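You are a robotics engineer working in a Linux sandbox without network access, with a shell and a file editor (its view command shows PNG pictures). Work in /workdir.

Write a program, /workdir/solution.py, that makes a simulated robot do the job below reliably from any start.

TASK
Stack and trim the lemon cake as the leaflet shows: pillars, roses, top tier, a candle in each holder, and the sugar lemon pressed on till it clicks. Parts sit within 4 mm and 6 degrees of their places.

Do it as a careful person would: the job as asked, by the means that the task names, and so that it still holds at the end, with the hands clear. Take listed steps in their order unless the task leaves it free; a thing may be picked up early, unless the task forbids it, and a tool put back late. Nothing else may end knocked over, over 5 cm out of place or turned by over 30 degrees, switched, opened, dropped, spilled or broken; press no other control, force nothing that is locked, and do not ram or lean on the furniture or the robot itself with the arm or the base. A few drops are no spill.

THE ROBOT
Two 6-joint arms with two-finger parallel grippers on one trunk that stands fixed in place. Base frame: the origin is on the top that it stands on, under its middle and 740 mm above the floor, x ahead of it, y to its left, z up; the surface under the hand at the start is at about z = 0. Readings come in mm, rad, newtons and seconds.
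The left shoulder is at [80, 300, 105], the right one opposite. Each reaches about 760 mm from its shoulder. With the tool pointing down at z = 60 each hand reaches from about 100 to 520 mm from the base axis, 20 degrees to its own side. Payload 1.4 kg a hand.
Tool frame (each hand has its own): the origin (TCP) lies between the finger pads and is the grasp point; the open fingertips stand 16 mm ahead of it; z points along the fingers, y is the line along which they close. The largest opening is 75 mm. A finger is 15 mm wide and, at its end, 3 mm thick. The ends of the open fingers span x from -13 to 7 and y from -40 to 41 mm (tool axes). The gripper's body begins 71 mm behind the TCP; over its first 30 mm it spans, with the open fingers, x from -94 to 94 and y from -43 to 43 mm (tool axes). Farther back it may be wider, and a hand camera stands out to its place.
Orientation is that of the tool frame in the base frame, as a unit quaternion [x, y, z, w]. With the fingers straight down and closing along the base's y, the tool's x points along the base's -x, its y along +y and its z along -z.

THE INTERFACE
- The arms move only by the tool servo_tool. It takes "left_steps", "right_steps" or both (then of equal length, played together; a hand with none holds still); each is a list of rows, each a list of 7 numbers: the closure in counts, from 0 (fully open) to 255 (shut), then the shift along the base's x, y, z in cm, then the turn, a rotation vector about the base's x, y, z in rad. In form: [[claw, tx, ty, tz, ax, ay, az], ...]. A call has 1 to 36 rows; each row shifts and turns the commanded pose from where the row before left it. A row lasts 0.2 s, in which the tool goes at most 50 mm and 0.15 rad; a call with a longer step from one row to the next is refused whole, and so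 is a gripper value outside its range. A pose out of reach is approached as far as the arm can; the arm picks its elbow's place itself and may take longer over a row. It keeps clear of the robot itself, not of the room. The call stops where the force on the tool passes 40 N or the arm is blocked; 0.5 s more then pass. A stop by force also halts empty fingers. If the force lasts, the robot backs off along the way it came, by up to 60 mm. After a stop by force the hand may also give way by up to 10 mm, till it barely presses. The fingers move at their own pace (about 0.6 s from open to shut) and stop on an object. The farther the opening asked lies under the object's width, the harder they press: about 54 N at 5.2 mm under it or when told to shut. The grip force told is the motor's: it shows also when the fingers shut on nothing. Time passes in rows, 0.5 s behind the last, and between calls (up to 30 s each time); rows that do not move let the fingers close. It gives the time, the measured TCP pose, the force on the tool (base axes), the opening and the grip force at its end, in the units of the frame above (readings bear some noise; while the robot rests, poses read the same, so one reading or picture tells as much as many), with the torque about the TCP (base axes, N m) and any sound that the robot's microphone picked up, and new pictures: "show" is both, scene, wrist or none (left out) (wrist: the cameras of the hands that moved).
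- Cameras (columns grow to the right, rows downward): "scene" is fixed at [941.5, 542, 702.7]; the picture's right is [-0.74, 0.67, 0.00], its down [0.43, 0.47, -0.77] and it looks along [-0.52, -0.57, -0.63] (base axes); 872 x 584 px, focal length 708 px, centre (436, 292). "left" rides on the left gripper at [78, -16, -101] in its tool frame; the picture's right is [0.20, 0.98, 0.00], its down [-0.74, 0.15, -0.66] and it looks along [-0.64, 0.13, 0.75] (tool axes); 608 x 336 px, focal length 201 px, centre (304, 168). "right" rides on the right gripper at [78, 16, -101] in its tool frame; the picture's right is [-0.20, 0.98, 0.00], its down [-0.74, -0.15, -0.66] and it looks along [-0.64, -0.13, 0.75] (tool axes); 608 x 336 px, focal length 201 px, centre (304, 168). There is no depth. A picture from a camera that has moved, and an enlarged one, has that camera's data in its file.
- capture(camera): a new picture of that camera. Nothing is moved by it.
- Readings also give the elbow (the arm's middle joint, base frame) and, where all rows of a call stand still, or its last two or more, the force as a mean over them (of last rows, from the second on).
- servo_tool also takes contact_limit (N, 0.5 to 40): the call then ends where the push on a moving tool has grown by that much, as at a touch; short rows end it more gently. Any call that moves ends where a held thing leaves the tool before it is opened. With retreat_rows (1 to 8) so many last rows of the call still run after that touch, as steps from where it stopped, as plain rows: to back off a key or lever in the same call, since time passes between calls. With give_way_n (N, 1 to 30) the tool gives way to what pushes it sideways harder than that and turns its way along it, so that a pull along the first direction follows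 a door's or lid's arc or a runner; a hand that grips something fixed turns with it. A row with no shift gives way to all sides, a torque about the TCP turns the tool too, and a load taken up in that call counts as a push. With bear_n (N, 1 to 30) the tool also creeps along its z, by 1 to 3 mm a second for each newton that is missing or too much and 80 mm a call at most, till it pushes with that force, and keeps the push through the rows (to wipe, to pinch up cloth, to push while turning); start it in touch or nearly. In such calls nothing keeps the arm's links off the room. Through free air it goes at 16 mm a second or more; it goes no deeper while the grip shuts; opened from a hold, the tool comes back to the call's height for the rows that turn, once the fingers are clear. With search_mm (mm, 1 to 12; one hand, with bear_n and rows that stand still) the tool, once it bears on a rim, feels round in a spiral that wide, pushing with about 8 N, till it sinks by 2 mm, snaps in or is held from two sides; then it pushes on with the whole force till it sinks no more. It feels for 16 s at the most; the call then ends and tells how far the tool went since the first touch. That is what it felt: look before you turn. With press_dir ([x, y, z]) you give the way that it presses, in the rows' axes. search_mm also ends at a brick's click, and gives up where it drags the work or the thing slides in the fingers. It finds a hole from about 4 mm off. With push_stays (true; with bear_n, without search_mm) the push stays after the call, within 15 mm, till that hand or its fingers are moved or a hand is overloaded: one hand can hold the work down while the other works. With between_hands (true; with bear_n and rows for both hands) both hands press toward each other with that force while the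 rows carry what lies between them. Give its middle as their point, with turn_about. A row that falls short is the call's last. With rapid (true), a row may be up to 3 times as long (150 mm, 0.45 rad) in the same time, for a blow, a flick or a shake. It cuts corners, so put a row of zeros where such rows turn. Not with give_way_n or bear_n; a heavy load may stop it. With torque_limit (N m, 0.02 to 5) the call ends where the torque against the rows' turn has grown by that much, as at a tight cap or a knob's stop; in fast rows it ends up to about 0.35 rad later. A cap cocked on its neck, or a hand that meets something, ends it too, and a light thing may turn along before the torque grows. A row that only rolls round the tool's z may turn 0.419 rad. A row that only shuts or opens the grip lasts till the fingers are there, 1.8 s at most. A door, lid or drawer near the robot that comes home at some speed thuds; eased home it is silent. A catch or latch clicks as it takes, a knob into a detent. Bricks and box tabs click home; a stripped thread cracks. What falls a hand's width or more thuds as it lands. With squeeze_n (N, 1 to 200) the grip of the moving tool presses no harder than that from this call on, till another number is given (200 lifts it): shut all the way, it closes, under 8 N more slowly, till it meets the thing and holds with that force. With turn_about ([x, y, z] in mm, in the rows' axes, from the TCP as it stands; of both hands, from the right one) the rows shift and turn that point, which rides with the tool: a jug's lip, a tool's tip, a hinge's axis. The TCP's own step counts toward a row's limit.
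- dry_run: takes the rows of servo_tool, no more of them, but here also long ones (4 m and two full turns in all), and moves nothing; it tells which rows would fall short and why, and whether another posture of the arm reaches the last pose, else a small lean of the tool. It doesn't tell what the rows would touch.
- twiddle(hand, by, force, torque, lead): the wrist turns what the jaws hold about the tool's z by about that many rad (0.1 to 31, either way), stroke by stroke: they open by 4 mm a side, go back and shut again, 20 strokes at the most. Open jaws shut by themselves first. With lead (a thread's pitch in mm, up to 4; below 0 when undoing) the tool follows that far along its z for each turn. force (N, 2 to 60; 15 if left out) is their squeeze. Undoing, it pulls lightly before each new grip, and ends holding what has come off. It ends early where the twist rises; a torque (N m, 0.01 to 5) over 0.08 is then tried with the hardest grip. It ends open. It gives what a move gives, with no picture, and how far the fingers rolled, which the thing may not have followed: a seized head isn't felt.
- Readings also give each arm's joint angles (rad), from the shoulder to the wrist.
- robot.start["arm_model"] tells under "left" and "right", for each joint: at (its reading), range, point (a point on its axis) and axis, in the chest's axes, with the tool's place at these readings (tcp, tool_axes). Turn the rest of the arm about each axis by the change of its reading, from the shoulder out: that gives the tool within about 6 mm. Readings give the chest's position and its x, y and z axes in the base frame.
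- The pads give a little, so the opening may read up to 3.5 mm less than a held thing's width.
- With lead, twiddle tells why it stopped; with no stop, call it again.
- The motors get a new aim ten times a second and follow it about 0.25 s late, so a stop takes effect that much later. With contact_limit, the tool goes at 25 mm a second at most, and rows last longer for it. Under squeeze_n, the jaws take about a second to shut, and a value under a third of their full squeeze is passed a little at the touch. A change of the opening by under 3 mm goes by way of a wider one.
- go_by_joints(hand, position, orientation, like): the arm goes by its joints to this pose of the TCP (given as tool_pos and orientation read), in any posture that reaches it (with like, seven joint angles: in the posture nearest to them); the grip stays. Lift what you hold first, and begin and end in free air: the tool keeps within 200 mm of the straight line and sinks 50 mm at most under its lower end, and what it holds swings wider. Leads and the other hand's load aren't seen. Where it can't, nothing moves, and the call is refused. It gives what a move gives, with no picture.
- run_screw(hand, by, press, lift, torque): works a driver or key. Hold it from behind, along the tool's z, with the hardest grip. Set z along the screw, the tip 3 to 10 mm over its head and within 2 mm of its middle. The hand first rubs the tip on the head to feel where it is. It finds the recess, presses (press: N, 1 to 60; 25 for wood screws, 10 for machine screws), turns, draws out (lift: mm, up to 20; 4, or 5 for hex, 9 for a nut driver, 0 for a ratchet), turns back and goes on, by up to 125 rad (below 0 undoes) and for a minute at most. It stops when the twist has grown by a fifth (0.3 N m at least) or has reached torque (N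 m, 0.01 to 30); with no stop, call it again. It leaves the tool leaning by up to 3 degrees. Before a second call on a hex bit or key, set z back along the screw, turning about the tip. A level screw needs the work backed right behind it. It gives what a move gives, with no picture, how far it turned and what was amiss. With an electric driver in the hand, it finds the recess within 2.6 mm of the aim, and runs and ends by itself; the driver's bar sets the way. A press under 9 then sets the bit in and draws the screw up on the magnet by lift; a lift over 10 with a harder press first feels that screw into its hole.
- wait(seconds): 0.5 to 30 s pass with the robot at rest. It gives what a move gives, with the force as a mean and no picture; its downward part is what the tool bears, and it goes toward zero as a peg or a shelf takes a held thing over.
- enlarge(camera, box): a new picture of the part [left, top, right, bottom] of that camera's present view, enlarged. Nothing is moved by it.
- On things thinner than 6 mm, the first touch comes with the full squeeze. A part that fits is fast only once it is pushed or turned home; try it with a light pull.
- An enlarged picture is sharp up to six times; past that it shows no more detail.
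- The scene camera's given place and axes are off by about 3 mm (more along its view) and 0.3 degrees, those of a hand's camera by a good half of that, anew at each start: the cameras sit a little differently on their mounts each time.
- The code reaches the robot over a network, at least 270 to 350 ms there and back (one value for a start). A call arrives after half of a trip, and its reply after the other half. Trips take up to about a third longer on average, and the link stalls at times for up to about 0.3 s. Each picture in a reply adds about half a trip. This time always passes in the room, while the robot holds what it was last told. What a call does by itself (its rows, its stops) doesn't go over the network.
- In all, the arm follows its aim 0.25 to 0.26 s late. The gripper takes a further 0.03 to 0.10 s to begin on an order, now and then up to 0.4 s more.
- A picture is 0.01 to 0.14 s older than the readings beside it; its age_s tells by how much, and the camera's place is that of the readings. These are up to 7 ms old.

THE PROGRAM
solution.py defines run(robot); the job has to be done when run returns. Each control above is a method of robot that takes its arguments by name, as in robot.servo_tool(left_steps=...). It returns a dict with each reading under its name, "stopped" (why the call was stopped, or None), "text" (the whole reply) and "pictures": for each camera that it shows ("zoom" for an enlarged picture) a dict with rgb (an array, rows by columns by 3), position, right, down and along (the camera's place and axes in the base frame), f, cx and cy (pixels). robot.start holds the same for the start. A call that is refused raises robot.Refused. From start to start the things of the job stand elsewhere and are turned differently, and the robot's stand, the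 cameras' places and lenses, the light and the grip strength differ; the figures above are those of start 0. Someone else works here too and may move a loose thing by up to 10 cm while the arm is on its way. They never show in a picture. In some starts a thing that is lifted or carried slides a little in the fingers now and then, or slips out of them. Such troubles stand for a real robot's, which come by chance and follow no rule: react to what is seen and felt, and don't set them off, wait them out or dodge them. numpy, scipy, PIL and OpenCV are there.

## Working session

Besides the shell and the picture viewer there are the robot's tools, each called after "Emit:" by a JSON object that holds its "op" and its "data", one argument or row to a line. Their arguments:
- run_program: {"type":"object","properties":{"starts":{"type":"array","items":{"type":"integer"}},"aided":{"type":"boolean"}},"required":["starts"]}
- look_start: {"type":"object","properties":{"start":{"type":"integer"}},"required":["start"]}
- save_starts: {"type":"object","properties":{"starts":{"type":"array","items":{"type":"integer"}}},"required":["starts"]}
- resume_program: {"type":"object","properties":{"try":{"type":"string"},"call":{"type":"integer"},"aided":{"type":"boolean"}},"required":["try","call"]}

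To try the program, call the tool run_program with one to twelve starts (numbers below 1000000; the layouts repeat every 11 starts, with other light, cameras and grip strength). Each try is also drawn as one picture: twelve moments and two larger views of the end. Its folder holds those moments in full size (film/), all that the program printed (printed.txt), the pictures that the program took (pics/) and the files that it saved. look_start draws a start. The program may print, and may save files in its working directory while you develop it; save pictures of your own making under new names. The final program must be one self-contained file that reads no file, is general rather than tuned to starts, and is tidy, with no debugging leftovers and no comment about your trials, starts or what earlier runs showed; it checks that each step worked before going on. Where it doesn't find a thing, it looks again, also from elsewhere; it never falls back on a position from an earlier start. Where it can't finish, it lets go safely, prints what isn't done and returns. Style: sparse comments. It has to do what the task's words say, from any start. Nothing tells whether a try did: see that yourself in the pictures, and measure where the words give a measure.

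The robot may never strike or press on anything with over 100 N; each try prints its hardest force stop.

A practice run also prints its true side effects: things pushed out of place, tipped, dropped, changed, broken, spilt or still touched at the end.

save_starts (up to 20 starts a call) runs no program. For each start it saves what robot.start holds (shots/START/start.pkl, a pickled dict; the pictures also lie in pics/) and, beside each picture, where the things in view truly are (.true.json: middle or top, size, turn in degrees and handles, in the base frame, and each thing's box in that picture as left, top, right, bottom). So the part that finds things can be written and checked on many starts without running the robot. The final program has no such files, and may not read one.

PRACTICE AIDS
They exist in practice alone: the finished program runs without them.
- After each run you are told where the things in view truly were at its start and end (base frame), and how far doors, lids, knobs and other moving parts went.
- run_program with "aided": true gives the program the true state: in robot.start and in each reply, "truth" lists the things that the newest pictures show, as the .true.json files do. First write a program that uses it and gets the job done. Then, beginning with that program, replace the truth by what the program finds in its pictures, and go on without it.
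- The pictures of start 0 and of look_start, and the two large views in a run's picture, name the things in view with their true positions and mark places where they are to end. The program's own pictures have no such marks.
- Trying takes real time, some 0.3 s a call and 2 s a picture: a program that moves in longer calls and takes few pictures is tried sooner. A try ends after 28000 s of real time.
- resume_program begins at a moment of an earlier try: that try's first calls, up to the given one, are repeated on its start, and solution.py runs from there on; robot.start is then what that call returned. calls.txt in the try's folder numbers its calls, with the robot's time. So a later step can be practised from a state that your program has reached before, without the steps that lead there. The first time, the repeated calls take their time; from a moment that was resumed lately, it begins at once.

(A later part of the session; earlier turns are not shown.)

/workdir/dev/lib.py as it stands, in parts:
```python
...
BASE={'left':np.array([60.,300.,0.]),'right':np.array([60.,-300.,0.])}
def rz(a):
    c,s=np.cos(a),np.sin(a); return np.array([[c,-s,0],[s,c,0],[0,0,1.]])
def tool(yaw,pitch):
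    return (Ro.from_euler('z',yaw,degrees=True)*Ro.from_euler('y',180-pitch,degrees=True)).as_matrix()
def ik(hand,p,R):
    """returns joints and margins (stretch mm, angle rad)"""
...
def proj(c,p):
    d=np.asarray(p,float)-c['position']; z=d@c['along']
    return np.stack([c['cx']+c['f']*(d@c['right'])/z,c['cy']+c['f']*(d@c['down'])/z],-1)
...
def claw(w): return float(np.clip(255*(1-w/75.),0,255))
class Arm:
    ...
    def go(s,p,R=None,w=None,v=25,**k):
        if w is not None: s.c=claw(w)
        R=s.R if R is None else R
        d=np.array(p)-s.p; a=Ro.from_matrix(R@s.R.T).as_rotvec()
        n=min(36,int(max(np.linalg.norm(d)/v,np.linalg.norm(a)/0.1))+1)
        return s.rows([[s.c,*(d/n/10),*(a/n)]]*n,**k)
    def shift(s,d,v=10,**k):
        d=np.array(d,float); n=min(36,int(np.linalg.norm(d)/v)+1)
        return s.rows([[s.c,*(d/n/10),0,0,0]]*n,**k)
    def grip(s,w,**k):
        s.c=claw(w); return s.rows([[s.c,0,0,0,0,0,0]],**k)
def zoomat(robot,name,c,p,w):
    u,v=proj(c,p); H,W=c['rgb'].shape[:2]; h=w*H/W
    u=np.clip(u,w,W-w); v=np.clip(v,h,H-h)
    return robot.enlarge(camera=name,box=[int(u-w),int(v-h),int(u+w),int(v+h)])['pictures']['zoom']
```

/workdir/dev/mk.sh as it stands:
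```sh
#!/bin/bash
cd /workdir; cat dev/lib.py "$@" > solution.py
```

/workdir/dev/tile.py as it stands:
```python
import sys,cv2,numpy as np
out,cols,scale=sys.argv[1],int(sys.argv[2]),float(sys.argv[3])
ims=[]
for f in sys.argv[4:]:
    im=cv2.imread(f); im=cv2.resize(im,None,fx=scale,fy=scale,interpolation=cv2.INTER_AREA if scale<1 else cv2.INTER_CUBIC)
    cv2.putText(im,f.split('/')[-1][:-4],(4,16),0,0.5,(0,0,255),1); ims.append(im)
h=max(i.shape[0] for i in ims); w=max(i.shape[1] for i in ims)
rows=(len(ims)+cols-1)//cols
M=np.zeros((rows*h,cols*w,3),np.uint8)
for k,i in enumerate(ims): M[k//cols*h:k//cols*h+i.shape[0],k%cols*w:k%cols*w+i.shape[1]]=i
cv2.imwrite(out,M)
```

View /workdir/v/a.png

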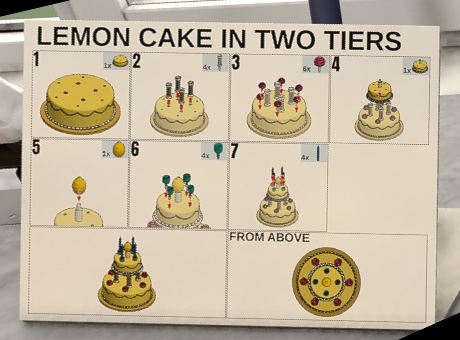

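```bash
cd /workdir
cat > dev/t.py <<'E'
import sys; sys.path.insert(0,'dev')
from lib import *
log=pickle.load(open('runs/005_start1/log.pkl','rb'))
def sheet(x,y,a,U,V):
    e=np.array([-np.sin(a),np.cos(a),0]); n=np.array([-np.cos(a)*.503,-np.sin(a)*.503,.864])
    return np.array([x,y,0])+U[...,None]*e+V[...,None]*n
U,V=np.meshgrid(np.arange(-210,211.,3),np.arange(0,298.,3)); S=sheet(289,-30,np.radians(-7.1),U,V).reshape(-1,3)
for k,(r,_) in enumerate(log[2:]):
    hand='left' if k<6 else 'right'
    p=np.array(r[hand+'_tool_pos']); R=Ro.from_quat(r[hand+'_orientation']).as_matrix(); q=ik(hand,p,R)[0]
    a=BASE[hand]+rz(q[0])@[20,0,105]; d=rz(q[0])@[np.sin(q[1]),0,np.cos(q[1])]
    t=np.clip((S-a)@d,0,264); D=np.linalg.norm(S-a-t[:,None]*d,axis=1); i=D.argmin()
    print(hand,q[:2],D[i].round(1),t[i].round(),S[i],p,r[hand+'_ft_force'],r[hand+'_moment'])
E
python3 dev/t.py; ls runs/005_start1/film; python3 dev/tile.py v/a.png 2 1 runs/005_start1/film/00* runs/005_start1/film/11*
```

```text
left [-0.43  0.44] 66.8 188.0 [166.71 196.85 256.61] [481.  108.1 150.2] [-1.4, 1.7, -1.5] [-0.02, -0.01, 0.0]
left [-0.47  0.33] 78.9 183.0 [166.71 196.85 256.61] [500.3  70.3 129. ] [1.1, -1.6, 0.0] [0.05, 0.03, 0.02]
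left [-0.47  0.51] 53.9 192.0 [166.71 196.85 256.61] [540.1  49.2 134.4] [-2.0, 0.8, -0.8] [0.01, 0.01, 0.0]
left [-0.36  0.56] 61.6 190.0 [166.71 196.85 256.61] [540.2  50.9 127.9] [-3.3, 1.6, -1.5] [-0.02, 0.01, 0.05]
left [-0.6   0.46] 52.3 192.0 [166.71 196.85 256.61] [500.4  69.7 130.5] [-3.1, 2.4, -1.0] [-0.02, -0.01, -0.02]
left [-0.47  0.38] 70.8 186.0 [166.71 196.85 256.61] [500.3  70.3 229.6] [-0.5, -1.0, -0.8] [0.01, 0.01, 0.03]
right [0.68 0.45] 24.5 157.0 [ 123.78 -221.04  241.06] [439.6   0.8 171.2] [-3.0, -2.3, -2.1] [0.03, -0.02, 0.0]
right [0.7 0.6] 12.8 146.0 [ 134.26 -222.35  222.91] [501.8  72.1 146.6] [0.5, 0.3, 1.3] [-0.04, 0.04, -0.02]
right [0.82 0.63] 0.7 148.0 [ 132.77 -222.16  225.5 ] [499.7  70.5 149.8] [-0.3, -0.8, 0.0] [0.02, -0.04, -0.02]
00_0s.png
01_6s.png
02_12s.png
03_18s.png
04_23s.png
05_29s.png
06_35s.png
07_41s.png
08_47s.png
09_53s.png
10_59s.png
11_61s.png
```

View /workdir/v/a.png

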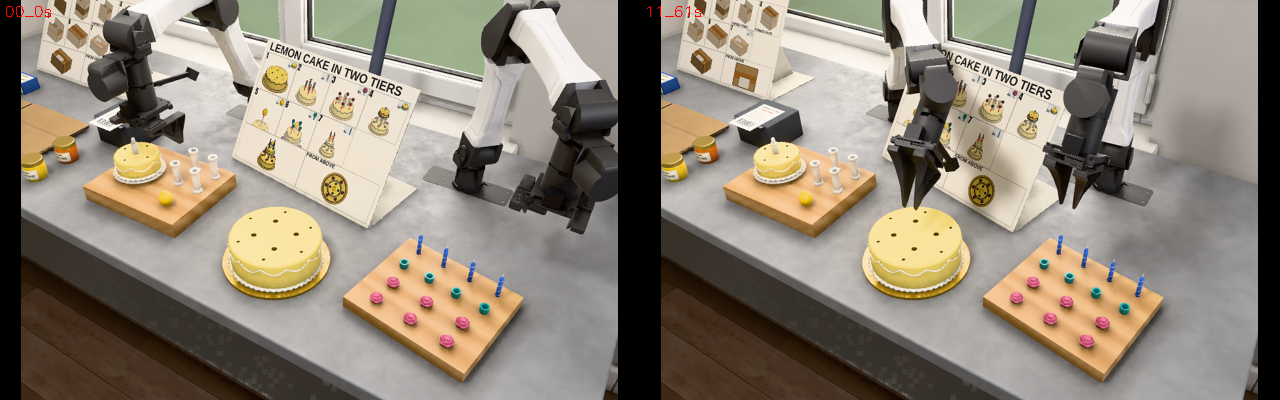

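```bash
cd /workdir
cat > dev/plan0.py <<'E'
import sys,json; sys.path.insert(0,'dev')
from lib import *
LEAF={0:(267,-34,.5),1:(289,-30,-7.2),2:(248,20,1),3:(260,-13,4),4:(266,10,3.5),5:(280,0,6),6:(272,-32,-4),7:(285,25,2),8:(290,0,8),9:(270,17,3.6),10:(256,-17,0)}
def tools(yaw,pit):
    y,p=np.radians(yaw),np.radians(pit); cy,sy,cp,sp=np.cos(y),np.sin(y),np.cos(p),np.sin(p)
    return np.stack([np.stack([-cp*cy,-cp*sy,-sp],-1),np.stack([-sy,cy,0*y],-1),np.stack([sp*cy,sp*sy,-cp],-1)],-1)
def ikv(hand,p,R):
    C=p-166.3*R[...,2]-44*R[...,0]-BASE[hand]
    az=np.arctan2(C[:,1],C[:,0]); e=np.c_[np.cos(az),np.sin(az),0*az]; n=np.c_[-e[:,1],e[:,0],0*az]
    z=R[...,2]; side=np.arcsin((z*n).sum(1)); th=np.arctan2((z*e).sum(1),-z[:,2])
    r=np.hypot(C[:,0],C[:,1])-74*np.sin(th)-20; h=C[:,2]+74*np.cos(th)-105
    d=np.hypot(r,h); L1,L2=264.,252.24; dd=np.minimum(d,L1+L2-1e-6)
    q2=np.arctan2(r,h)-np.arccos(np.clip((L1*L1+dd*dd-L2*L2)/(2*L1*dd),-1,1))
    q3=np.pi-np.arccos(np.clip((L1*L1+L2*L2-dd*dd)/(2*L1*L2),-1,1))+0.2402
    q4=np.pi-th-q2-q3
    x0=-np.cos(th)[:,None]*e-np.sin(th)[:,None]*[0,0,1]
    roll=np.arctan2((np.cross(x0,R[...,0])*z).sum(1),(x0*R[...,0]).sum(1))
    m=np.min([3.054-q3,1.536-abs(q4),1.536-abs(side),2.059-abs(roll)],0)
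    S=BASE[hand]+20*e+[0,0,105]; E=S+264*(np.sin(q2)[:,None]*e+np.cos(q2)[:,None]*[0,0,1]); W=S+r[:,None]*e+h[:,None]*[0,0,1]
    return L1+L2-d,m,S,E,W,C+BASE[hand]
def cloud(hand,w):
    P=[]
    for z in np.r_[np.arange(16,-30,-4.),np.arange(-30,-67,-6.)]:
        x0=np.interp(z,[-66,-60,-40,16],[-92,-92,-56,-6]); t=np.interp(z,[-56,-10,16],[23,7.5,3])
        for x in np.linspace(x0,7,int((7-x0)/(5 if z>-30 else 9))+2):
            for y in ([0,t] if -6<x-0 and x<7 or True else [0]):
                P+= [(x,w/2+y,z),(x,-w/2-y,z)]
        if t>8: P+=[(7,w/2+t/2,z),(7,-w/2-t/2,z)]
    P+=[(x,y,z) for x in(-94,-45,8) for y in np.linspace(-43,43,13) for z in(-68,-85)]
    s=-1 if hand=='left' else 1
    al=np.array([-.64,-.13*s,.75]); ri=np.array([-.2*s,.98,0]); dn=np.cross(al,ri); c=np.array([78,16*s,-101])-13*al
    P+=[c+12*(i*al+j*ri+k*dn) for i in(-1,0,1) for j in(-1,0,1) for k in(-1,0,1)]
    P+=[np.array([-15,0,-110])*(1-t)+(c+[0,0,4])*t for t in np.linspace(0,1,16)]
    return np.array(P,float)
def leafd(P,L):
    a=np.radians(L[2]); e=np.array([-np.sin(a),np.cos(a),0]); n=np.array([-np.cos(a)*.503,-np.sin(a)*.503,.864]); d=P-[L[0],L[1],0]
    u,v,w=d@e,d@n,d@np.cross(e,n)
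    return np.sqrt(np.maximum(abs(u)-210,0)**2+np.maximum(abs(v-148.5)-148.5,0)**2+w*w)
def clear(P,obs):
    D=P[...,2].min(-1)
    for o in obs:
        if len(o)==5:
            x,y,r,z0,z1=o; a=np.hypot(P[...,0]-x,P[...,1]-y)-r
        else:
            x,y,yaw,hx,hy,z0,z1=o; c,s=np.cos(yaw),np.sin(yaw); dx,dy=P[...,0]-x,P[...,1]-y
            a=np.maximum(abs(c*dx+s*dy)-hx,abs(-s*dx+c*dy)-hy)
        b=np.maximum(P[...,2]-z1,z0-P[...,2])
        D=np.minimum(D,(np.hypot(np.maximum(a,0),np.maximum(b,0))+np.minimum(np.maximum(a,b),0)).min(-1))
    return D
PIT=np.arange(15,76,5.)
def table(hand,G,dz,w,lift,obs,L):
    """score per (pitch,yaw): min of margins"""
    a0=np.degrees(np.arctan2(*(np.array(G)-BASE[hand])[1::-1])); YAW=a0+np.arange(-100,101,5.)
    Y,T=np.meshgrid(YAW,PIT); R=tools(Y.ravel(),T.ravel()); p=np.array(G)-dz*R[...,2]
    reach=np.full(len(p),1e3); leaf=reach.copy()
    for h in (0,lift):
        st,m,S,E,W,C=ikv(hand,p+[0,0,h],R); reach=np.minimum(reach,np.minimum(st,m*100))
        t=np.linspace(0,1,16)[:,None,None]
        leaf=np.minimum(leaf,np.min([leafd(S+(E-S)*t,L).min(0)-25,leafd(E+(W-E)*t,L).min(0)-35,leafd(C,L)-45,leafd(W,L)-45],0))
    ok=reach>0; cl=np.full(len(p),-99.); P=(p[ok,None]+cloud(hand,w)@R[ok].transpose(0,2,1))
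    tip=cloud(hand,w)[:,2]>0
    if ok.any():
        cl[ok]=np.minimum(clear(P,[o for o in obs if o[-2]>0]),clear(P[:,~tip],[o for o in obs if o[-2]<=0])); leaf[ok]=np.minimum(leaf[ok],leafd(P,L).min(1))
    sc=np.minimum(np.minimum(cl,reach-5),leaf).reshape(Y.shape)
    return sc,Y-a0,np.stack([cl,reach,leaf],-1).reshape(*Y.shape,3)
def layout(s):
    T=json.load(open(f'shots/{s}/pics/000_scene.true.json'))['things']; g=lambda n:[np.array(t['centre'][:2]) for t in T if t['name']==n]
    d=dict(cake=g('bottom cake tier')[0],yaw=np.radians(T[0]['yaw']),pil=g('cake pillar'),rose=g('sugar rose'),top=g('top cake tier')[0])
    h,c=g('candle holder'),g('cake candle'); ly=np.radians(T[5]['yaw']); ry=np.radians(T[1]['yaw']); e=55*np.array([np.cos(ly),np.sin(ly)])
    d['hol']=[h[0]+i*e for i in range(4)]; d['can']=[c[0]+i*e for i in range(4)]; d['ly']=ly; d['ry']=ry
    d['lb']=(*(np.mean(d['rose']+d['rose']+d['hol']*1+d['hol'][:0]+d['can'],0)*0+(np.mean(d['rose'][:3],0)+np.mean(d['can'],0))/2),ly,120,104,0,25)
    Rr=rz(ry-np.radians(92))[:2,:2]; d['lem']=d['top']+Rr@[56,132]; d['rb']=(*(d['top']+Rr@[1,62]),ry,130,105,0,37)
    return d
def ring(c,r,a): return [c+r*np.array([np.cos(x),np.sin(x)]) for x in a]
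def best(A,B):
    s=np.minimum(A[0].max(1),B[0].max(1)) if A else B[0].max(1); i=np.minimum(s,10).argmax(); j=B[0][i].argmax()
    return f'{s[i]:4.0f}@{PIT[i]:.0f}/{B[1][i,j]:+.0f}'.ljust(13)
if __name__=='__main__':
  for s in range(11):
    d=layout(s); L=LEAF[s]; c=d['cake']; base=[(*c,90,0,66),d['lb'],d['rb']]
    PH=ring(c,40,d['yaw']+np.pi/4+np.pi/2*np.arange(4)); RH=ring(c,70,d['yaw']+np.pi/3*np.arange(6)); CH=ring(c,34,d['yaw']+np.pi/2*np.arange(4))
    print('layout',s,c)
    far=lambda H,h:sorted(H,key=lambda p:-np.linalg.norm(p-BASE[h][:2]))
    o=[];t=''
    for p in far(PH,'right'): t+=best(None,table('right',[*p,110],4,27,38,base+o,L)); o.append((*p,10.5,66,121))
    print('  pillars R',t)
    for h in('left','right'):
        print('  roses '+h[0],''.join(best(None,table(h,[*p,77],6,30,24,base+o,L)) for p in far(RH,'left')))
    ro=[(*p,12,66,84) for p in RH]
    print('  top R',best(None,table('right',[*c,186],6,22,15,base+o+ro+[(*c,58,121,166)],L)))
    top=[(*c,58,0,166),(*c,7,166,192),(*c,4.5,166,203)]; lem=[(*c,15,203,219),(*c,11,194,230)]
    for h in('left','right'):
      for nm,x in(('nolem',[]),('lemon',lem)):
        print('  holder '+h[0],nm,''.join(best(None,table(h,[*p,177],8,23,24,base+top+x,L)) for p in far(CH,'left')))
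    t='';o=[]
    for p in far(CH,'left'): t+=best(None,table('left',[*p,218],6,14,16,base+top+o,L)); o.append((*p,4,170,239))
    print('  candle l',t,' lemon last R',best(None,table('right',[*c,213],4,35,16,base+top[:1]+o,L)))
    can=[(*p,4,25,77) for p in d['can']]; hol=[(*p,8.5,25,38) for p in d['hol']]
    mx=lambda A:PIT[A[0].max(1)>=4].max() if (A[0].max(1)>=4).any() else 0
    print('  max pick pitch rose',[int(mx(table('left',[*p,36],6,32,24,base+can+hol,L))) for p in d['rose']],'holder',[int(mx(table('left',[*p,36],8,25,24,base+can,L))) for p in d['hol']],'candle',[int(mx(table('left',[*p,56],6,18,24,base,L))) for p in d['can']])
E
time python3 dev/plan0.py
```

```text
layout 0 [467. -14.]
  pillars R   -1@75/+55    10@75/+40     8@70/+0     16@50/+0   
  roses l    3@50/+20     4@50/+35     6@30/-10    11@30/-20    11@35/+50    11@35/+20  
  roses r    1@60/+65    -4@75/+60    10@45/+10   -17@60/+20    10@45/-25     2@70/+10  
  top R   10@70/-30  
  holder l nolem    8@65/-55    10@55/+40    13@40/-35    14@35/+15  
  holder l lemon    3@75/-65     6@75/+55    11@50/-55    10@40/+30  
  holder r nolem    7@70/+45    11@50/+15     4@75/-20    11@50/-5   
  holder r lemon    4@75/+60    10@55/+20    -2@75/-30    10@55/-25  
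  candle l   23@50/+10    14@45/+0     17@40/+0     20@40/+15    lemon last R    6@75/+45  
  max pick pitch rose [55, 55, 55, 55, 55, 55] holder [60, 60, 60, 60] candle [65, 65, 65, 65]
layout 1 [501.  70.]
  pillars R    1@75/+45     1@75/+30    11@65/+40    11@60/+30  
  roses l    4@50/+5      3@50/+25     8@60/+45    10@30/-35    12@35/+35    11@35/+5   
  roses r    2@75/+45    -5@75/+55     9@50/+5    -17@60/+25     6@70/-10    -6@75/+20  
  top R   10@70/+15  
  holder l nolem    8@65/-60    10@55/+25    10@40/-40    14@30/+10  
  holder l lemon   -0@75/-65     7@65/+55    10@50/-55    10@40/+20  
  holder r nolem    7@70/+25    10@55/+25     3@75/+35     8@65/-5   
  holder r lemon    5@75/+55    10@55/+25    -4@65/+35     8@65/-5   
  candle l   15@45/+0     20@45/-20    20@40/+0     19@35/+0     lemon last R    6@75/+40  
  max pick pitch rose [55, 55, 55, 55, 55, 55] holder [60, 60, 60, 60] candle [65, 65, 65, 65]
layout 2 [397. 141.]
  pillars R   12@65/+40    11@60/+25    13@45/+25    16@45/+20  
  roses l    9@15/+10     9@15/+25     9@20/+0     12@15/+100    8@30/+45     9@40/-10  
  roses r    1@60/+50     2@75/+60    12@35/+35    -9@55/+20     5@40/-15     2@75/+5   
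  top R   10@70/-25  
  holder l nolem   13@25/+20    10@55/+35    11@30/-50    12@20/+25  
  holder l lemon    2@20/+20     7@70/+55    10@45/-60    11@40/+25  
  holder r nolem    9@55/+35    12@45/+5      3@60/+30    10@55/-15  
  holder r lemon    6@75/+55    12@45/+30    -5@75/+30     9@60/-25  
  candle l   23@30/+0     20@30/-15    13@25/+0     15@25/+0     lemon last R    6@75/+35  
  max pick pitch rose [55, 55, 55, 55, 55, 55] holder [60, 60, 60, 60] candle [65, 65, 65, 65]
layout 3 [474. -37.]
  pillars R   13@60/+45    11@55/+5     12@40/+45    17@40/+5   
  roses l    3@50/+0      4@50/+20     6@70/+30    10@30/-35    12@35/+30    11@35/+0   
  roses r    3@60/+75     2@75/+60    10@30/+35    -5@55/+55    10@45/-40     2@75/+0   
  top R   10@70/-40  
  holder l nolem    6@75/-60    10@55/+25    11@50/-45    14@35/-5   
  holder l lemon   -3@75/-60     7@70/+45    10@55/-50    10@40/+15  
  holder r nolem   10@55/+40    13@40/+5      4@75/-35    11@50/-25  
  holder r lemon    7@70/+65    10@40/+35    -4@50/+30    10@55/-35  
  candle l   23@55/+10    20@50/+10    17@45/+0     15@40/+0     lemon last R    6@75/+30  
  max pick pitch rose [55, 55, 55, 55, 55, 55] holder [60, 60, 60, 60] candle [65, 65, 65, 65]
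layout 4 [489. -43.]
  pillars R   12@35/+15    12@35/+20    24@30/+20    11@20/+20  
  roses l   -6@50/+0      2@75/-65     1@55/-25    10@30/-25     8@55/+15    11@35/+10  
  roses r    3@50/-50     2@75/+65    10@30/+0      3@40/+5     12@35/-40     7@65/-40  
  top R   10@70/-50  
  holder l nolem    7@70/-55     8@65/+15    10@45/-30    12@45/-10  
  holder l lemon   -0@75/-60     2@75/+25    10@55/-45    11@50/+5   
  holder r nolem   10@55/+50    14@35/+30     8@65/-40    12@40/-25  
  holder r lemon    6@75/+65    11@40/+45     1@75/-45    11@50/-40  
  candle l   16@60/-25    15@60/-20    19@50/-20    11@45/-15    lemon last R    6@75/+40  
  max pick pitch rose [55, 55, 55, 55, 55, 55] holder [60, 60, 60, 60] candle [65, 65, 65, 65]
layout 5 [487. -89.]
  pillars R   11@40/+45    12@25/+30    13@35/+5     15@25/+10  
  roses l   -7@55/+0      2@75/-60    -0@55/-20    11@35/-20     6@70/+15    12@35/+15  
  roses r    4@25/-45     2@75/+70    10@30/+5      3@45/+10    11@35/-30    10@45/-45  
  top R   10@70/-55  
  holder l nolem    6@70/-45     7@65/+15    11@50/-30    11@45/-10  
  holder l lemon    0@75/-55     1@75/+25    10@55/-40    11@50/+10  
  holder r nolem   10@55/+55    12@30/+35     9@55/-40    13@35/-25  
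  holder r lemon    5@75/+65    10@40/+50     4@75/-55    12@45/-45  
  candle l   15@60/-10    13@60/-20    12@50/+0     16@50/-15    lemon last R    6@75/+50  
  max pick pitch rose [55, 55, 55, 55, 55, 55] holder [60, 60, 60, 60] candle [65, 65, 65, 65]
layout 6 [446. -28.]
  pillars R   12@60/+30    11@40/+25    11@45/+10    14@35/+15  
  roses l    2@75/-65     3@45/-5      2@50/+45     8@45/+40    11@30/-5     12@35/+35  
  roses r    1@60/+70    10@30/+20    -4@75/+70    12@35/-20    -0@55/+15     7@45/-20  
  top R   10@70/-40  
  holder l nolem   10@55/-50     9@60/+40    14@35/-30    10@35/+15  
  holder l lemon    6@75/-65     3@75/+50    12@45/-50    11@45/+40  
  holder r nolem    9@60/+55    13@40/+35     8@60/-25    13@40/-5   
  holder r lemon    3@75/+65    11@45/+55     3@75/-40    11@45/-25  
  candle l   14@45/+0     11@45/-10    19@40/+20    19@40/-20    lemon last R    6@75/-30  
  max pick pitch rose [55, 55, 55, 55, 55, 55] holder [60, 55, 60, 60] candle [65, 65, 65, 65]
layout 7 [491. -42.]
  pillars R   16@35/+0     13@30/+0     14@25/+15    16@20/+0   
  roses l   -6@75/-45   -18@60/-25     2@65/-60    -6@65/+0      9@50/-30     9@50/+15  
  roses r    4@50/-30    10@30/+25     3@50/-15    11@35/-10     6@70/-40    11@35/-45  
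  top R   10@70/-55  
  holder l nolem    0@75/-35     6@75/-50     9@60/-25    10@55/-10  
  holder l lemon   -5@75/-40     4@75/-55     9@60/+10     9@55/-15  
  holder r nolem   12@40/+40     8@65/+55    14@30/-15    10@55/-35  
  holder r lemon   11@50/+50     1@75/+65    11@40/-25     6@75/-55  
  candle l    7@75/-5     10@75/-10    14@60/+0     16@60/-5     lemon last R    6@75/-25  
  max pick pitch rose [50, 55, 55, 50, 55, 55] holder [60, 60, 60, 60] candle [65, 65, 65, 65]
layout 8 [466. -78.]
  pillars R   17@40/+0     13@30/+5     19@30/+0     13@20/+0   
  roses l   -5@50/+10     1@55/-10     2@75/-60     4@45/+15    10@30/-10    12@35/+25  
  roses r    5@50/-40    11@30/+15     3@50/-25     9@35/-30     7@65/-55    12@35/-55  
  top R   10@70/-60  
  holder l nolem    8@65/-45     8@65/+25    12@45/-30    12@45/+5   
  holder l lemon    2@75/-60     1@75/+35    11@50/-40    11@50/+20  
  holder r nolem   10@55/+60    11@30/+35    10@55/-45    14@30/-30  
  holder r lemon    4@75/+65    12@45/+55     6@75/-60    10@40/-40  
  candle l   18@55/-5     15@55/-15    11@45/+0     16@45/-5     lemon last R    6@75/-35  
  max pick pitch rose [55, 55, 55, 55, 55, 55] holder [60, 60, 60, 60] candle [65, 65, 65, 65]
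layout 9 [475. -15.]
  pillars R   12@40/+25    21@35/+20    16@35/+15    12@20/+15  
  roses l    2@75/-65    -4@65/+5      2@75/-40     2@75/+0     10@30/+10    10@45/+30  
  roses r    3@50/-25    10@30/+35     4@50/-5     11@35/-5      4@70/-30    12@35/-35  
  top R   10@70/-50  
  holder l nolem    4@50/-35    10@55/-45    10@50/+15    13@40/-40  
  holder l lemon   -4@75/+35     6@75/-60    10@55/+25    10@40/-35  
  holder r nolem   10@40/+40     7@70/+60    11@30/+0     10@55/-30  
  holder r lemon   10@50/+55    -0@75/+65    10@40/-20     7@70/-50  
  candle l   15@60/-25    13@50/-25    16@50/-15    10@40/-20    lemon last R    6@75/-15  
  max pick pitch rose [55, 55, 55, 55, 55, 55] holder [60, 60, 60, 60] candle [65, 65, 65, 65]
layout 10 [408.  66.]
  pillars R    2@75/+50     8@70/+5     13@60/+15    11@45/+5   
  roses l    7@20/+20    10@15/+35     9@20/+5     10@30/-20     9@30/+50     9@35/+10  
  roses r    1@60/+60    -2@75/+55    10@40/+15   -16@65/+10     5@40/-10     2@70/+5   
  top R   10@70/-30  
  holder l nolem   10@30/+30    10@55/+40    12@30/-45    14@25/+30  
  holder l lemon    2@75/-65     7@70/+60    12@45/-60    10@40/+30  
  holder r nolem    8@65/+30    11@50/+5      4@75/-25    10@55/-25  
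  holder r lemon    6@75/+60    11@50/+25    -4@75/-30    10@55/-25  
  candle l   10@30/+0     16@30/+0     20@30/+15    20@30/+15    lemon last R    6@75/+40  
  max pick pitch rose [55, 55, 55, 55, 55, 55] holder [60, 60, 60, 60] candle [65, 65, 65, 65]
real	0m44.146s
user	0m39.960s
sys	0m4.240s
```

```bash
cd /workdir; cat > dev/plan1.py <<'E'
import sys; sys.path.insert(0,'dev')
import plan0; from plan0 import *
def scan(hand,G,dz,w,lift,obs,L,pits,yaws):
    a0=np.degrees(np.arctan2(*(np.array(G)-BASE[hand])[1::-1]))
    Y,T=np.meshgrid(a0+yaws,pits); Y=Y.ravel();T=T.ravel(); R=tools(Y,T); p=np.array(G)-dz*R[...,2]
    reach=np.full(len(p),1e3); leaf=reach.copy()
    for h in (0,lift):
        st,m,S,E,W,C=ikv(hand,p+[0,0,h],R); reach=np.minimum(reach,np.minimum(st,m*100))
        t=np.linspace(0,1,16)[:,None,None]
        leaf=np.minimum(leaf,np.min([leafd(S+(E-S)*t,L).min(0)-25,leafd(E+(W-E)*t,L).min(0)-35,leafd(C,L)-45,leafd(W,L)-45],0))
    ok=reach>5; cl=np.full(len(p),-99.); K=CL.setdefault((hand,w),cloud(hand,w)); P=(p[ok,None]+K@R[ok].transpose(0,2,1))
    tip=K[:,2]>0
    if ok.any():
        cl[ok]=np.minimum(clear(P,[o for o in obs if o[-2]>0]),clear(P[:,~tip],[o for o in obs if o[-2]<=0])); leaf[ok]=np.minimum(leaf[ok],leafd(P,L).min(1))
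    return np.minimum(cl,reach-5),leaf,T,Y-a0
CL={}
def show(r):
    s,l,T,Y=r; a=np.minimum(np.minimum(s,l),8)-1e-3*abs(T); i=a.argmax(); j=(np.minimum(np.minimum(s,4)*10,l)).argmax()
    return f'{min(s[i],l[i]):3.0f}@{T[i]:.0f}/{Y[i]:+.0f} [{s[j]:.0f},{l[j]:.0f}]'.ljust(21)
if __name__=='__main__':
  pits=np.r_[-50:56:5.]; yaws=np.arange(-150,151,3.)
  for s in range(11):
    d=layout(s); L=LEAF[s]; c=d['cake']; base=[(*c,90,0,66)]
    PH=ring(c,40,d['yaw']+np.pi/4+np.pi/2*np.arange(4)); RH=ring(c,70,d['yaw']+np.pi/3*np.arange(6)); CH=ring(c,34,d['yaw']+np.pi/2*np.arange(4))
    far=lambda H,h:sorted(H,key=lambda p:-np.linalg.norm(p-BASE[h][:2]))
    o=[(*p,10.5,66,121) for p in PH]
    print('layout',s,c)
    print('  pillars r',''.join(show(scan('right',[*p,110],4,27,38,base,L,pits,yaws)) for p in far(PH,'right')[:2]))
    for h in('left','right'):
        print('  roses '+h[0],''.join(show(scan(h,[*p,79],9,28,22,base+o,L,pits,yaws)) for p in far(RH,'left')[:5]))
E
time python3 dev/plan1.py
```

```text
layout 0 [467. -14.]
  pillars r  -3@-50/-123 [1,-3]    8@-45/-120 [4,10]  
  roses l   4@40/+18 [3,25]      4@-45/+114 [4,67]    7@35/-18 [3,36]      8@-15/+114 [5,77]    9@30/+45 [5,43]    
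  roses r   4@-45/-123 [3,12]   -5@-50/-117 [0,-7]    9@-25/-120 [12,22] -14@-50/-123 [-1,-18]  8@40/-18 [6,33]    
layout 1 [501.  70.]
  pillars r -10@55/+27 [18,-10]   -9@55/+18 [40,-9]   
  roses l   3@35/+6 [3,18]       3@30/+24 [3,67]      8@50/+39 [4,29]      9@-15/+114 [5,79]   10@-20/-120 [4,46]  
  roses r   3@-50/-120 [3,10]  -13@55/+21 [-3,-22]   10@-30/-120 [3,21]  -17@55/+24 [-1,-23]    7@55/-6 [3,11]     
layout 2 [397. 141.]
  pillars r   5@55/+27 [29,5]      6@55/+21 [37,6]    
  roses l   9@15/+9 [3,29]       9@10/+15 [4,52]      9@20/-15 [3,40]      9@0/+30 [5,59]       9@0/-117 [8,28]    
  roses r   3@55/+60 [3,27]     -4@50/+30 [-1,-19]    9@-20/-120 [12,38]  -8@55/+21 [-2,-15]    7@40/-15 [3,34]    
layout 3 [474. -37.]
  pillars r  10@-35/-120 [9,19]    9@-45/-120 [4,12]  
  roses l   3@40/+3 [2,19]       3@40/+18 [3,25]      7@55/+30 [3,27]     10@-25/+117 [5,58]    9@30/+27 [4,44]    
  roses r   5@-40/-105 [3,33]    4@-45/-120 [2,19]   10@-5/-117 [13,40]   -0@-40/-123 [-0,3]   10@40/-36 [3,36]    
layout 4 [489. -43.]
  pillars r   8@35/+0 [8,40]      11@-30/-120 [12,36] 
  roses l  -3@55/+0 [1,-8]      -1@50/+21 [1,-2]      1@55/-27 [1,2]       9@-25/+120 [4,38]    9@50/+9 [3,20]     
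  roses r   4@-45/-123 [4,56]    3@-45/-117 [3,39]    8@-5/-117 [5,59]     4@50/+3 [1,11]       9@30/-42 [11,41]   
layout 5 [487. -89.]
  pillars r   9@-30/-120 [10,35]  11@-25/-120 [6,46]  
  roses l  -6@55/+0 [-0,-16]    -2@55/+24 [-0,-6]     1@55/-21 [2,1]       9@30/-12 [5,39]      8@55/+15 [3,20]    
  roses r   4@25/-45 [4,50]      2@-40/-114 [2,32]    9@-5/-117 [5,53]     4@50/+9 [1,12]       8@-10/+120 [5,41]  
layout 6 [446. -28.]
  pillars r   8@-40/-120 [3,12]   11@-25/-120 [6,25]  
  roses l  -0@50/+24 [1,-1]      3@50/-6 [1,11]       4@-45/+123 [4,55]    8@40/+36 [3,27]     10@-10/+114 [5,59]  
  roses r   4@-45/-111 [3,24]    9@-5/-117 [12,36]   -3@50/+60 [-1,-9]     8@30/-24 [8,41]      1@55/+15 [0,1]     
layout 7 [491. -42.]
  pillars r   8@35/-21 [8,52]      8@-30/-120 [10,67] 
  roses l -15@55/-39 [-1,-18]  -18@40/-12 [1,-18]     3@-45/+120 [3,11]  -11@55/+0 [3,-11]      9@-30/+114 [3,19]  
  roses r   3@35/-30 [3,66]     13@-15/-117 [5,77]    3@35/-12 [3,20]      8@30/-15 [4,41]      6@35/+24 [3,31]    
layout 8 [466. -78.]
  pillars r  11@-30/-120 [28,40]   8@-20/-120 [42,41] 
  roses l  -3@55/+12 [0,-8]      1@50/-15 [1,6]       2@-50/+120 [2,35]    6@45/+15 [3,27]      8@-20/+120 [5,42]  
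  roses r   4@-45/-114 [4,42]   10@-5/-117 [5,53]     3@50/-24 [2,9]       8@-5/+117 [9,40]     6@55/-51 [3,29]    
layout 9 [475. -15.]
  pillars r  10@-40/-120 [8,34]    8@30/-6 [10,49]    
  roses l   1@-40/+123 [1,12]   -4@55/-3 [-0,-6]      4@55/-66 [3,31]      3@55/+9 [1,8]        8@-10/+114 [5,38]  
  roses r   3@35/-24 [3,45]     10@-15/-117 [5,59]    3@45/-6 [2,7]        9@30/-6 [7,40]       4@40/+33 [2,20]    
layout 10 [408.  66.]
  pillars r  -5@-50/-120 [8,-5]   -1@55/+6 [41,-1]    
  roses l   7@20/+18 [3,34]      8@15/+30 [4,40]      8@15/-48 [4,43]      8@0/+69 [5,78]      13@0/-114 [3,33]    
  roses r   3@-40/-123 [3,13]   -5@-50/-120 [0,-6]   11@-25/-120 [12,28] -16@55/+45 [-2,-18]    8@40/-12 [3,30]    
real	0m8.545s
user	0m7.981s
sys	0m0.654s
```

```bash
cd /workdir; cat > dev/plan2.py <<'E'
import sys; sys.path.insert(0,'dev')
from plan1 import *
pits=np.r_[0:56:5.]; yaws=np.arange(-110,111,5.)
def val(r): return np.minimum(r[0],r[1]-6).max()
def tasks(c,yaw,L):
    c=np.array(c,float); base=[(*c,90,0,66)]
    PH=ring(c,40,yaw+np.pi/4+np.pi/2*np.arange(4)); RH=ring(c,70,yaw+np.pi/3*np.arange(6)); CH=ring(c,34,yaw+np.pi/2*np.arange(4))
    far=lambda H,h:sorted(H,key=lambda p:-np.linalg.norm(p-BASE[h][:2]))
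    o=[(*p,10.5,66,121) for p in PH]; top=[(*c,58,0,166),(*c,7,166,192),(*c,4.5,166,203)]
    a=min(val(scan('right',[*p,110],4,27,38,base,L,pits,yaws)) for p in far(PH,'right')[:2])
    b=min(val(scan('left',[*p,79],9,28,22,base+o,L,pits,yaws)) for p in far(RH,'left')[:4])
    t=val(scan('right',[*c,186],6,22,15,base+top[:1],L,pits,yaws))
    h=min(val(scan('left',[*p,179],9,22,22,top,L,pits,yaws)) for p in far(CH,'left')[:2])
    k=min(val(scan('left',[*p,218],6,14,16,top,L,pits,yaws)) for p in far(CH,'left')[:2])
    l=val(scan('right',[*c,213],4,35,16,top[:1],L,pits,yaws))
    return '%d,%d,%d,%d,%d,%d'%tuple(np.clip([a,b,t,h,k,l],-30,15))
if __name__=='__main__':
  print('pillar,rose,top,holder,candle,lemon')
  for s in (0,1,5,7,8,10):
    d=layout(s); L=LEAF[s]; print('layout',s,d['cake'],L,'as is',tasks(d['cake'],d['yaw'],L),' leaflet-40',tasks(d['cake'],d['yaw'],(L[0]-40,L[1],L[2])),' no leaflet',tasks(d['cake'],d['yaw'],(L[0]-400,L[1],L[2])))
    for x in (L[0]+115,L[0]+150):
        print('   x',x,''.join(f'y{y}: '+tasks((x,y),d['yaw'],L).ljust(22) for y in (-60,-30,0,30,60)))
E
time python3 dev/plan2.py
```

```text
pillar,rose,top,holder,candle,lemon
layout 0 [467. -14.] (267, -34, 0.5) as is -14,2,1,7,15,0  leaflet-40 -5,2,0,7,15,0  no leaflet 15,2,15,7,15,15
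   x 382 y-60: 15,1,15,10,15,15      y-30: 14,1,15,10,15,15      y0: 2,3,15,10,15,15       y30: -8,7,15,10,15,15      y60: -17,8,9,10,15,7       
   x 417 y-60: 9,2,15,9,15,15        y-30: 0,2,15,10,15,15       y0: -11,3,15,10,15,15     y30: -21,3,7,10,15,4       y60: -24,6,-5,10,15,-8     
layout 1 [501.  70.] (289, -30, -7.2) as is -15,2,-8,6,15,-11  leaflet-40 -4,2,1,6,15,0  no leaflet 15,2,15,6,15,15
   x 404 y-60: 15,-1,15,7,15,15      y-30: 15,0,15,9,15,15       y0: 14,2,15,10,15,15      y30: 4,2,15,9,15,15        y60: -5,2,15,10,15,15      
   x 439 y-60: 15,-10,15,5,15,15     y-30: 15,-2,15,8,15,15      y0: 7,2,15,9,15,15        y30: 0,2,15,9,15,15        y60: -8,3,6,9,15,3         
layout 5 [487. -89.] (280, 0, 6) as is 15,-7,15,0,-30,15  leaflet-40 15,-2,15,1,-30,15  no leaflet 15,2,15,1,-30,15
   x 395 y-60: 15,-2,15,9,15,15      y-30: 15,2,15,9,15,15       y0: 15,3,15,9,15,15       y30: 15,3,15,10,15,15      y60: 11,6,15,10,15,15      
   x 430 y-60: 15,-2,15,7,15,15      y-30: 15,1,15,8,15,15       y0: 15,2,15,8,15,15       y30: 6,3,15,9,15,15        y60: -4,3,15,10,15,15      
layout 7 [491. -42.] (285, 25, 2) as is 15,-24,15,-18,-22,15  leaflet-40 15,-15,15,-7,-10,15  no leaflet 15,2,15,8,15,15
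   x 400 y-60: 15,-19,15,-1,-1,15    y-30: 15,-12,15,3,13,15     y0: 15,-5,15,7,15,15      y30: 15,-2,15,9,15,15      y60: 15,0,15,10,15,15      
   x 435 y-60: 15,-24,15,-13,-19,15  y-30: 15,-22,15,-1,-3,15    y0: 15,-13,15,3,10,15     y30: 15,-3,15,7,15,15      y60: 11,0,15,9,15,15       
layout 8 [466. -78.] (290, 0, 8) as is 15,-6,15,3,8,15  leaflet-40 15,1,15,6,15,15  no leaflet 15,2,15,6,15,15
   x 405 y-60: 15,-2,15,8,15,15      y-30: 15,1,15,10,15,15      y0: 15,2,15,10,15,15      y30: 15,2,15,10,15,15      y60: 15,6,15,10,15,15      
   x 440 y-60: 15,-2,15,6,15,15      y-30: 15,2,15,9,15,15       y0: 15,2,15,9,15,15       y30: 15,2,15,10,15,15      y60: 6,4,15,9,15,15        
layout 10 [408.  66.] (256, -17, 0) as is -11,6,4,10,15,1  leaflet-40 0,6,10,10,15,8  no leaflet 15,6,15,10,15,15
   x 371 y-60: 15,0,15,8,15,15       y-30: 15,0,15,10,15,15      y0: 15,0,15,10,15,15      y30: 4,2,15,10,15,15       y60: -6,9,15,10,15,15      
   x 406 y-60: 15,-2,15,6,15,15      y-30: 15,2,15,9,15,15       y0: 5,3,15,10,15,15       y30: -1,3,15,10,15,15      y60: -9,6,7,10,15,5        
real	0m14.988s
user	0m14.288s
sys	0m0.849s
```

```bash
cd /workdir
cat >> dev/lib.py <<'E'
from scipy.optimize import least_squares
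def ry(a):
    c,s=np.cos(a),np.sin(a); return np.array([[c,0,s],[0,1,0],[-s,0,c]])
def rx(a):
    c,s=np.cos(a),np.sin(a); return np.array([[1,0,0],[0,c,-s],[0,s,c]])
def fk(hand,q,full=False):
    A=rz(q[0]); S=np.array([20,0,105.]); E=S+ry(q[1])@[0,0,264]; W=E+ry(q[1]+q[2]-np.pi/2)@[245,0,60]
    P=ry(q[1]+q[2]+q[3]); C=W+P@[0,0,74]; R=P@rx(-q[4])@rz(q[5])
    if full:
        H=C+25*R[:,2]; F=(E+W)/2; U=(S+E)/2
        return np.array([0,1.2*(H-S)[0]+(F-S)[0]+1.3*(U-S)[0],1.2*(H-E)[0]+(F-E)[0],1.2*(H-W)[0],-P[2,2]*0+np.sin(q[4])*-P[2,2]*60,0])/1000
    return BASE[hand]+A@(C+R@[44,0,166.3]),A@R
def cakeholes(C,yaw):
    a=np.radians(yaw+np.r_[45+90*np.arange(4),60*np.arange(6)]); r=np.r_[[40]*4,[70]*6]
    return np.c_[C[0]+r*np.cos(a),C[1]+r*np.sin(a),np.full(10,66.)]
def blobs(im):
    g=im[:,:,0].astype(np.float32); bg=cv2.morphologyEx(g,cv2.MORPH_CLOSE,np.ones((71,71),np.uint8))
    m=(g<0.8*bg).astype(np.uint8); n,l,st,ce=cv2.connectedComponentsWithStats(m); out=[]
    f=im.astype(float); yel=(f[...,2]<0.8*f[...,0])&(f[...,1]>0.75*f[...,0])
    for i in range(1,n):
        if st[i,4]<12: continue
        x,y,w,h,_=st[i]
        if x==0 or y==0 or x+w==g.shape[1] or y+h==g.shape[0]: continue
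        ring=cv2.dilate((l==i).astype(np.uint8),np.ones((7,7)))>0; ring&=l!=i
        if yel[ring].mean()>0.9: out.append(ce[i]+.5)
    return np.array(out)
def moved(c,x,p):
    D=Ro.from_rotvec(x[3:]).as_matrix(); d=dict(c); d['position']=p+D@(c['position']-p)+x[:3]
    for k in('right','down','along'): d[k]=D@c[k]
    return d
CAMR={}
def exact(hand,r,c):
    """tool pose with the camera's finer axes"""
    p=np.array(r[hand+'_tool_pos'],float); return p,Ro.from_quat(r[hand+'_orientation']).as_matrix()
def pnp(hand,r,z,H):
    B=blobs(z['rgb']); U=proj(z,H); p,R=exact(hand,r,z)
    if len(B)<5: return None
    best=max(((sum(np.linalg.norm((U+b-u)[:,None]-B,axis=2).min(0)<18),tuple(b-u)) for b in B for u in U if np.linalg.norm(b-u)<110))
    D=np.linalg.norm((U+best[1])[:,None]-B,axis=2); j=D.argmin(0); ok=D.min(0)<22
    f=least_squares(lambda x:(proj(moved(z,x,p),H[j[ok]])-B[ok]).ravel(),np.zeros(6))
    return ik(hand,p,R)[0],p+f.x[:3],Ro.from_rotvec(f.x[3:]).as_matrix()@R,np.sqrt(np.mean(f.fun**2)),ok.sum(),f.x
def truepose(hand,par,q):
    p,R=fk(hand,q+par[:6]+np.r_[0,par[6:10],0]*fk(hand,q,True)); return p+R@par[10:13],R
def calib(hand,data):
    def res(par):
        o=[par/np.r_[[.04]*6,[.02]*4,[1.5]*3]*.3]
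        for q,p,R,*_ in data:
            a,A=truepose(hand,par,q); o+=[a-p,Ro.from_matrix(A@R.T).as_rotvec()*200]
        return np.concatenate(o)
    f=least_squares(res,np.zeros(13),x_scale=np.r_[[.01]*10,1,1,1]); return f.x,f.fun[13:].reshape(-1,6)
def readpose(hand,par,p,R):
    q0=ik(hand,p-R@par[10:13],R)[0]; q=q0
    for _ in range(4): q=q0-par[:6]-np.r_[0,par[6:10],0]*fk(hand,q,True)
    return fk(hand,q)
E
cat > dev/e3.py <<'E'
def run(robot):
    A=Arm(robot,'left'); sc=robot.start['pictures']['scene']; H=cakeholes((397,141),87); C=[397,141,66]
    A.go([330,430,170],tool(20,25),w=30)
    data=[]
    def fix():
        r=A.r; z=zoomat(robot,'left',r['pictures']['left'],C,125); d=pnp('left',r,z,H)
        if d: data.append(d); print(d[4],round(d[3],2),d[5][:3],np.degrees(d[5][3:]),d[0])
    for P,yaw,pitch in [((420,230,170),-30,25),((420,130,170),-25,15),((380,150,120),-25,30),((400,120,150),-70,30),((410,150,150),15,30),((340,160,130),-25,50),((410,130,130),-25,20)]:
        A.go(P,tool(yaw,pitch)); A.go(P,tool(yaw,pitch),show='wrist'); fix()
    n=len(data)
    for d in [(0,3,0),(0,3,0),(0,-3,0),(0,-3,0),(3,0,0),(3,0,0),(-3,0,0),(-3,0,0),(0,0,4),(0,0,4),(0,0,-4),(0,0,-4)]:
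        A.shift(d,show='wrist'); fix()
    par,res=calib('left',data[:n]); print(np.degrees(par[:10]),par[10:]); print(res)
    for q,p,R,*_ in data[n:]:
        a,Q=truepose('left',par,q); print(a-p,np.degrees(Ro.from_matrix(Q@R.T).as_rotvec()))
    pickle.dump((data,par),open('cal.pkl','wb'))
    def goto(G,R,dz,n=2,**k):
        p,Q=readpose('left',par,np.array(G)-dz*R[:,2],R)
        for i in range(n): r=A.go(p,Q,**(k if i==n-1 else {}))
        print('at',G,A.p-p,A.F,A.width); return r
    def pics(G):
        c=robot.capture(camera='left')['pictures']['left']
        robot.enlarge(camera='left',box=[200,60,400,170]); zoomat(robot,'scene',sc,G,50)
    T={t['name']:t for t in robot.start['truth'][::-1]}
    for name,zg,dz,w,up in (('sugar rose',37,8,36,25),('candle holder',36,9,28,25),('cake candle',56,6,22,25)):
        x,y,_=T[name]['centre']; R=tool(5,40)
        A.c=claw(w); goto([x,y,120],R,dz,1); goto([x,y,zg+30],R,dz); pics([x,y,zg]); goto([x,y,zg],R,dz,3); pics([x,y,zg])
        r=A.grip(0,squeeze_n=25); print(r['text'][:400]); pics([x,y,zg])
        r=A.shift([0,0,up],v=5); print('lifted',A.F,A.width,r['left_finger_force']); pics([x,y,zg+up])
        r=A.shift([0,0,-up],v=5); print('down',A.F,A.width,r['stopped']); A.grip(w); goto([x,y,120],R,dz,1)
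E
dev/mk.sh dev/e3.py
```

```text
(no output)
```

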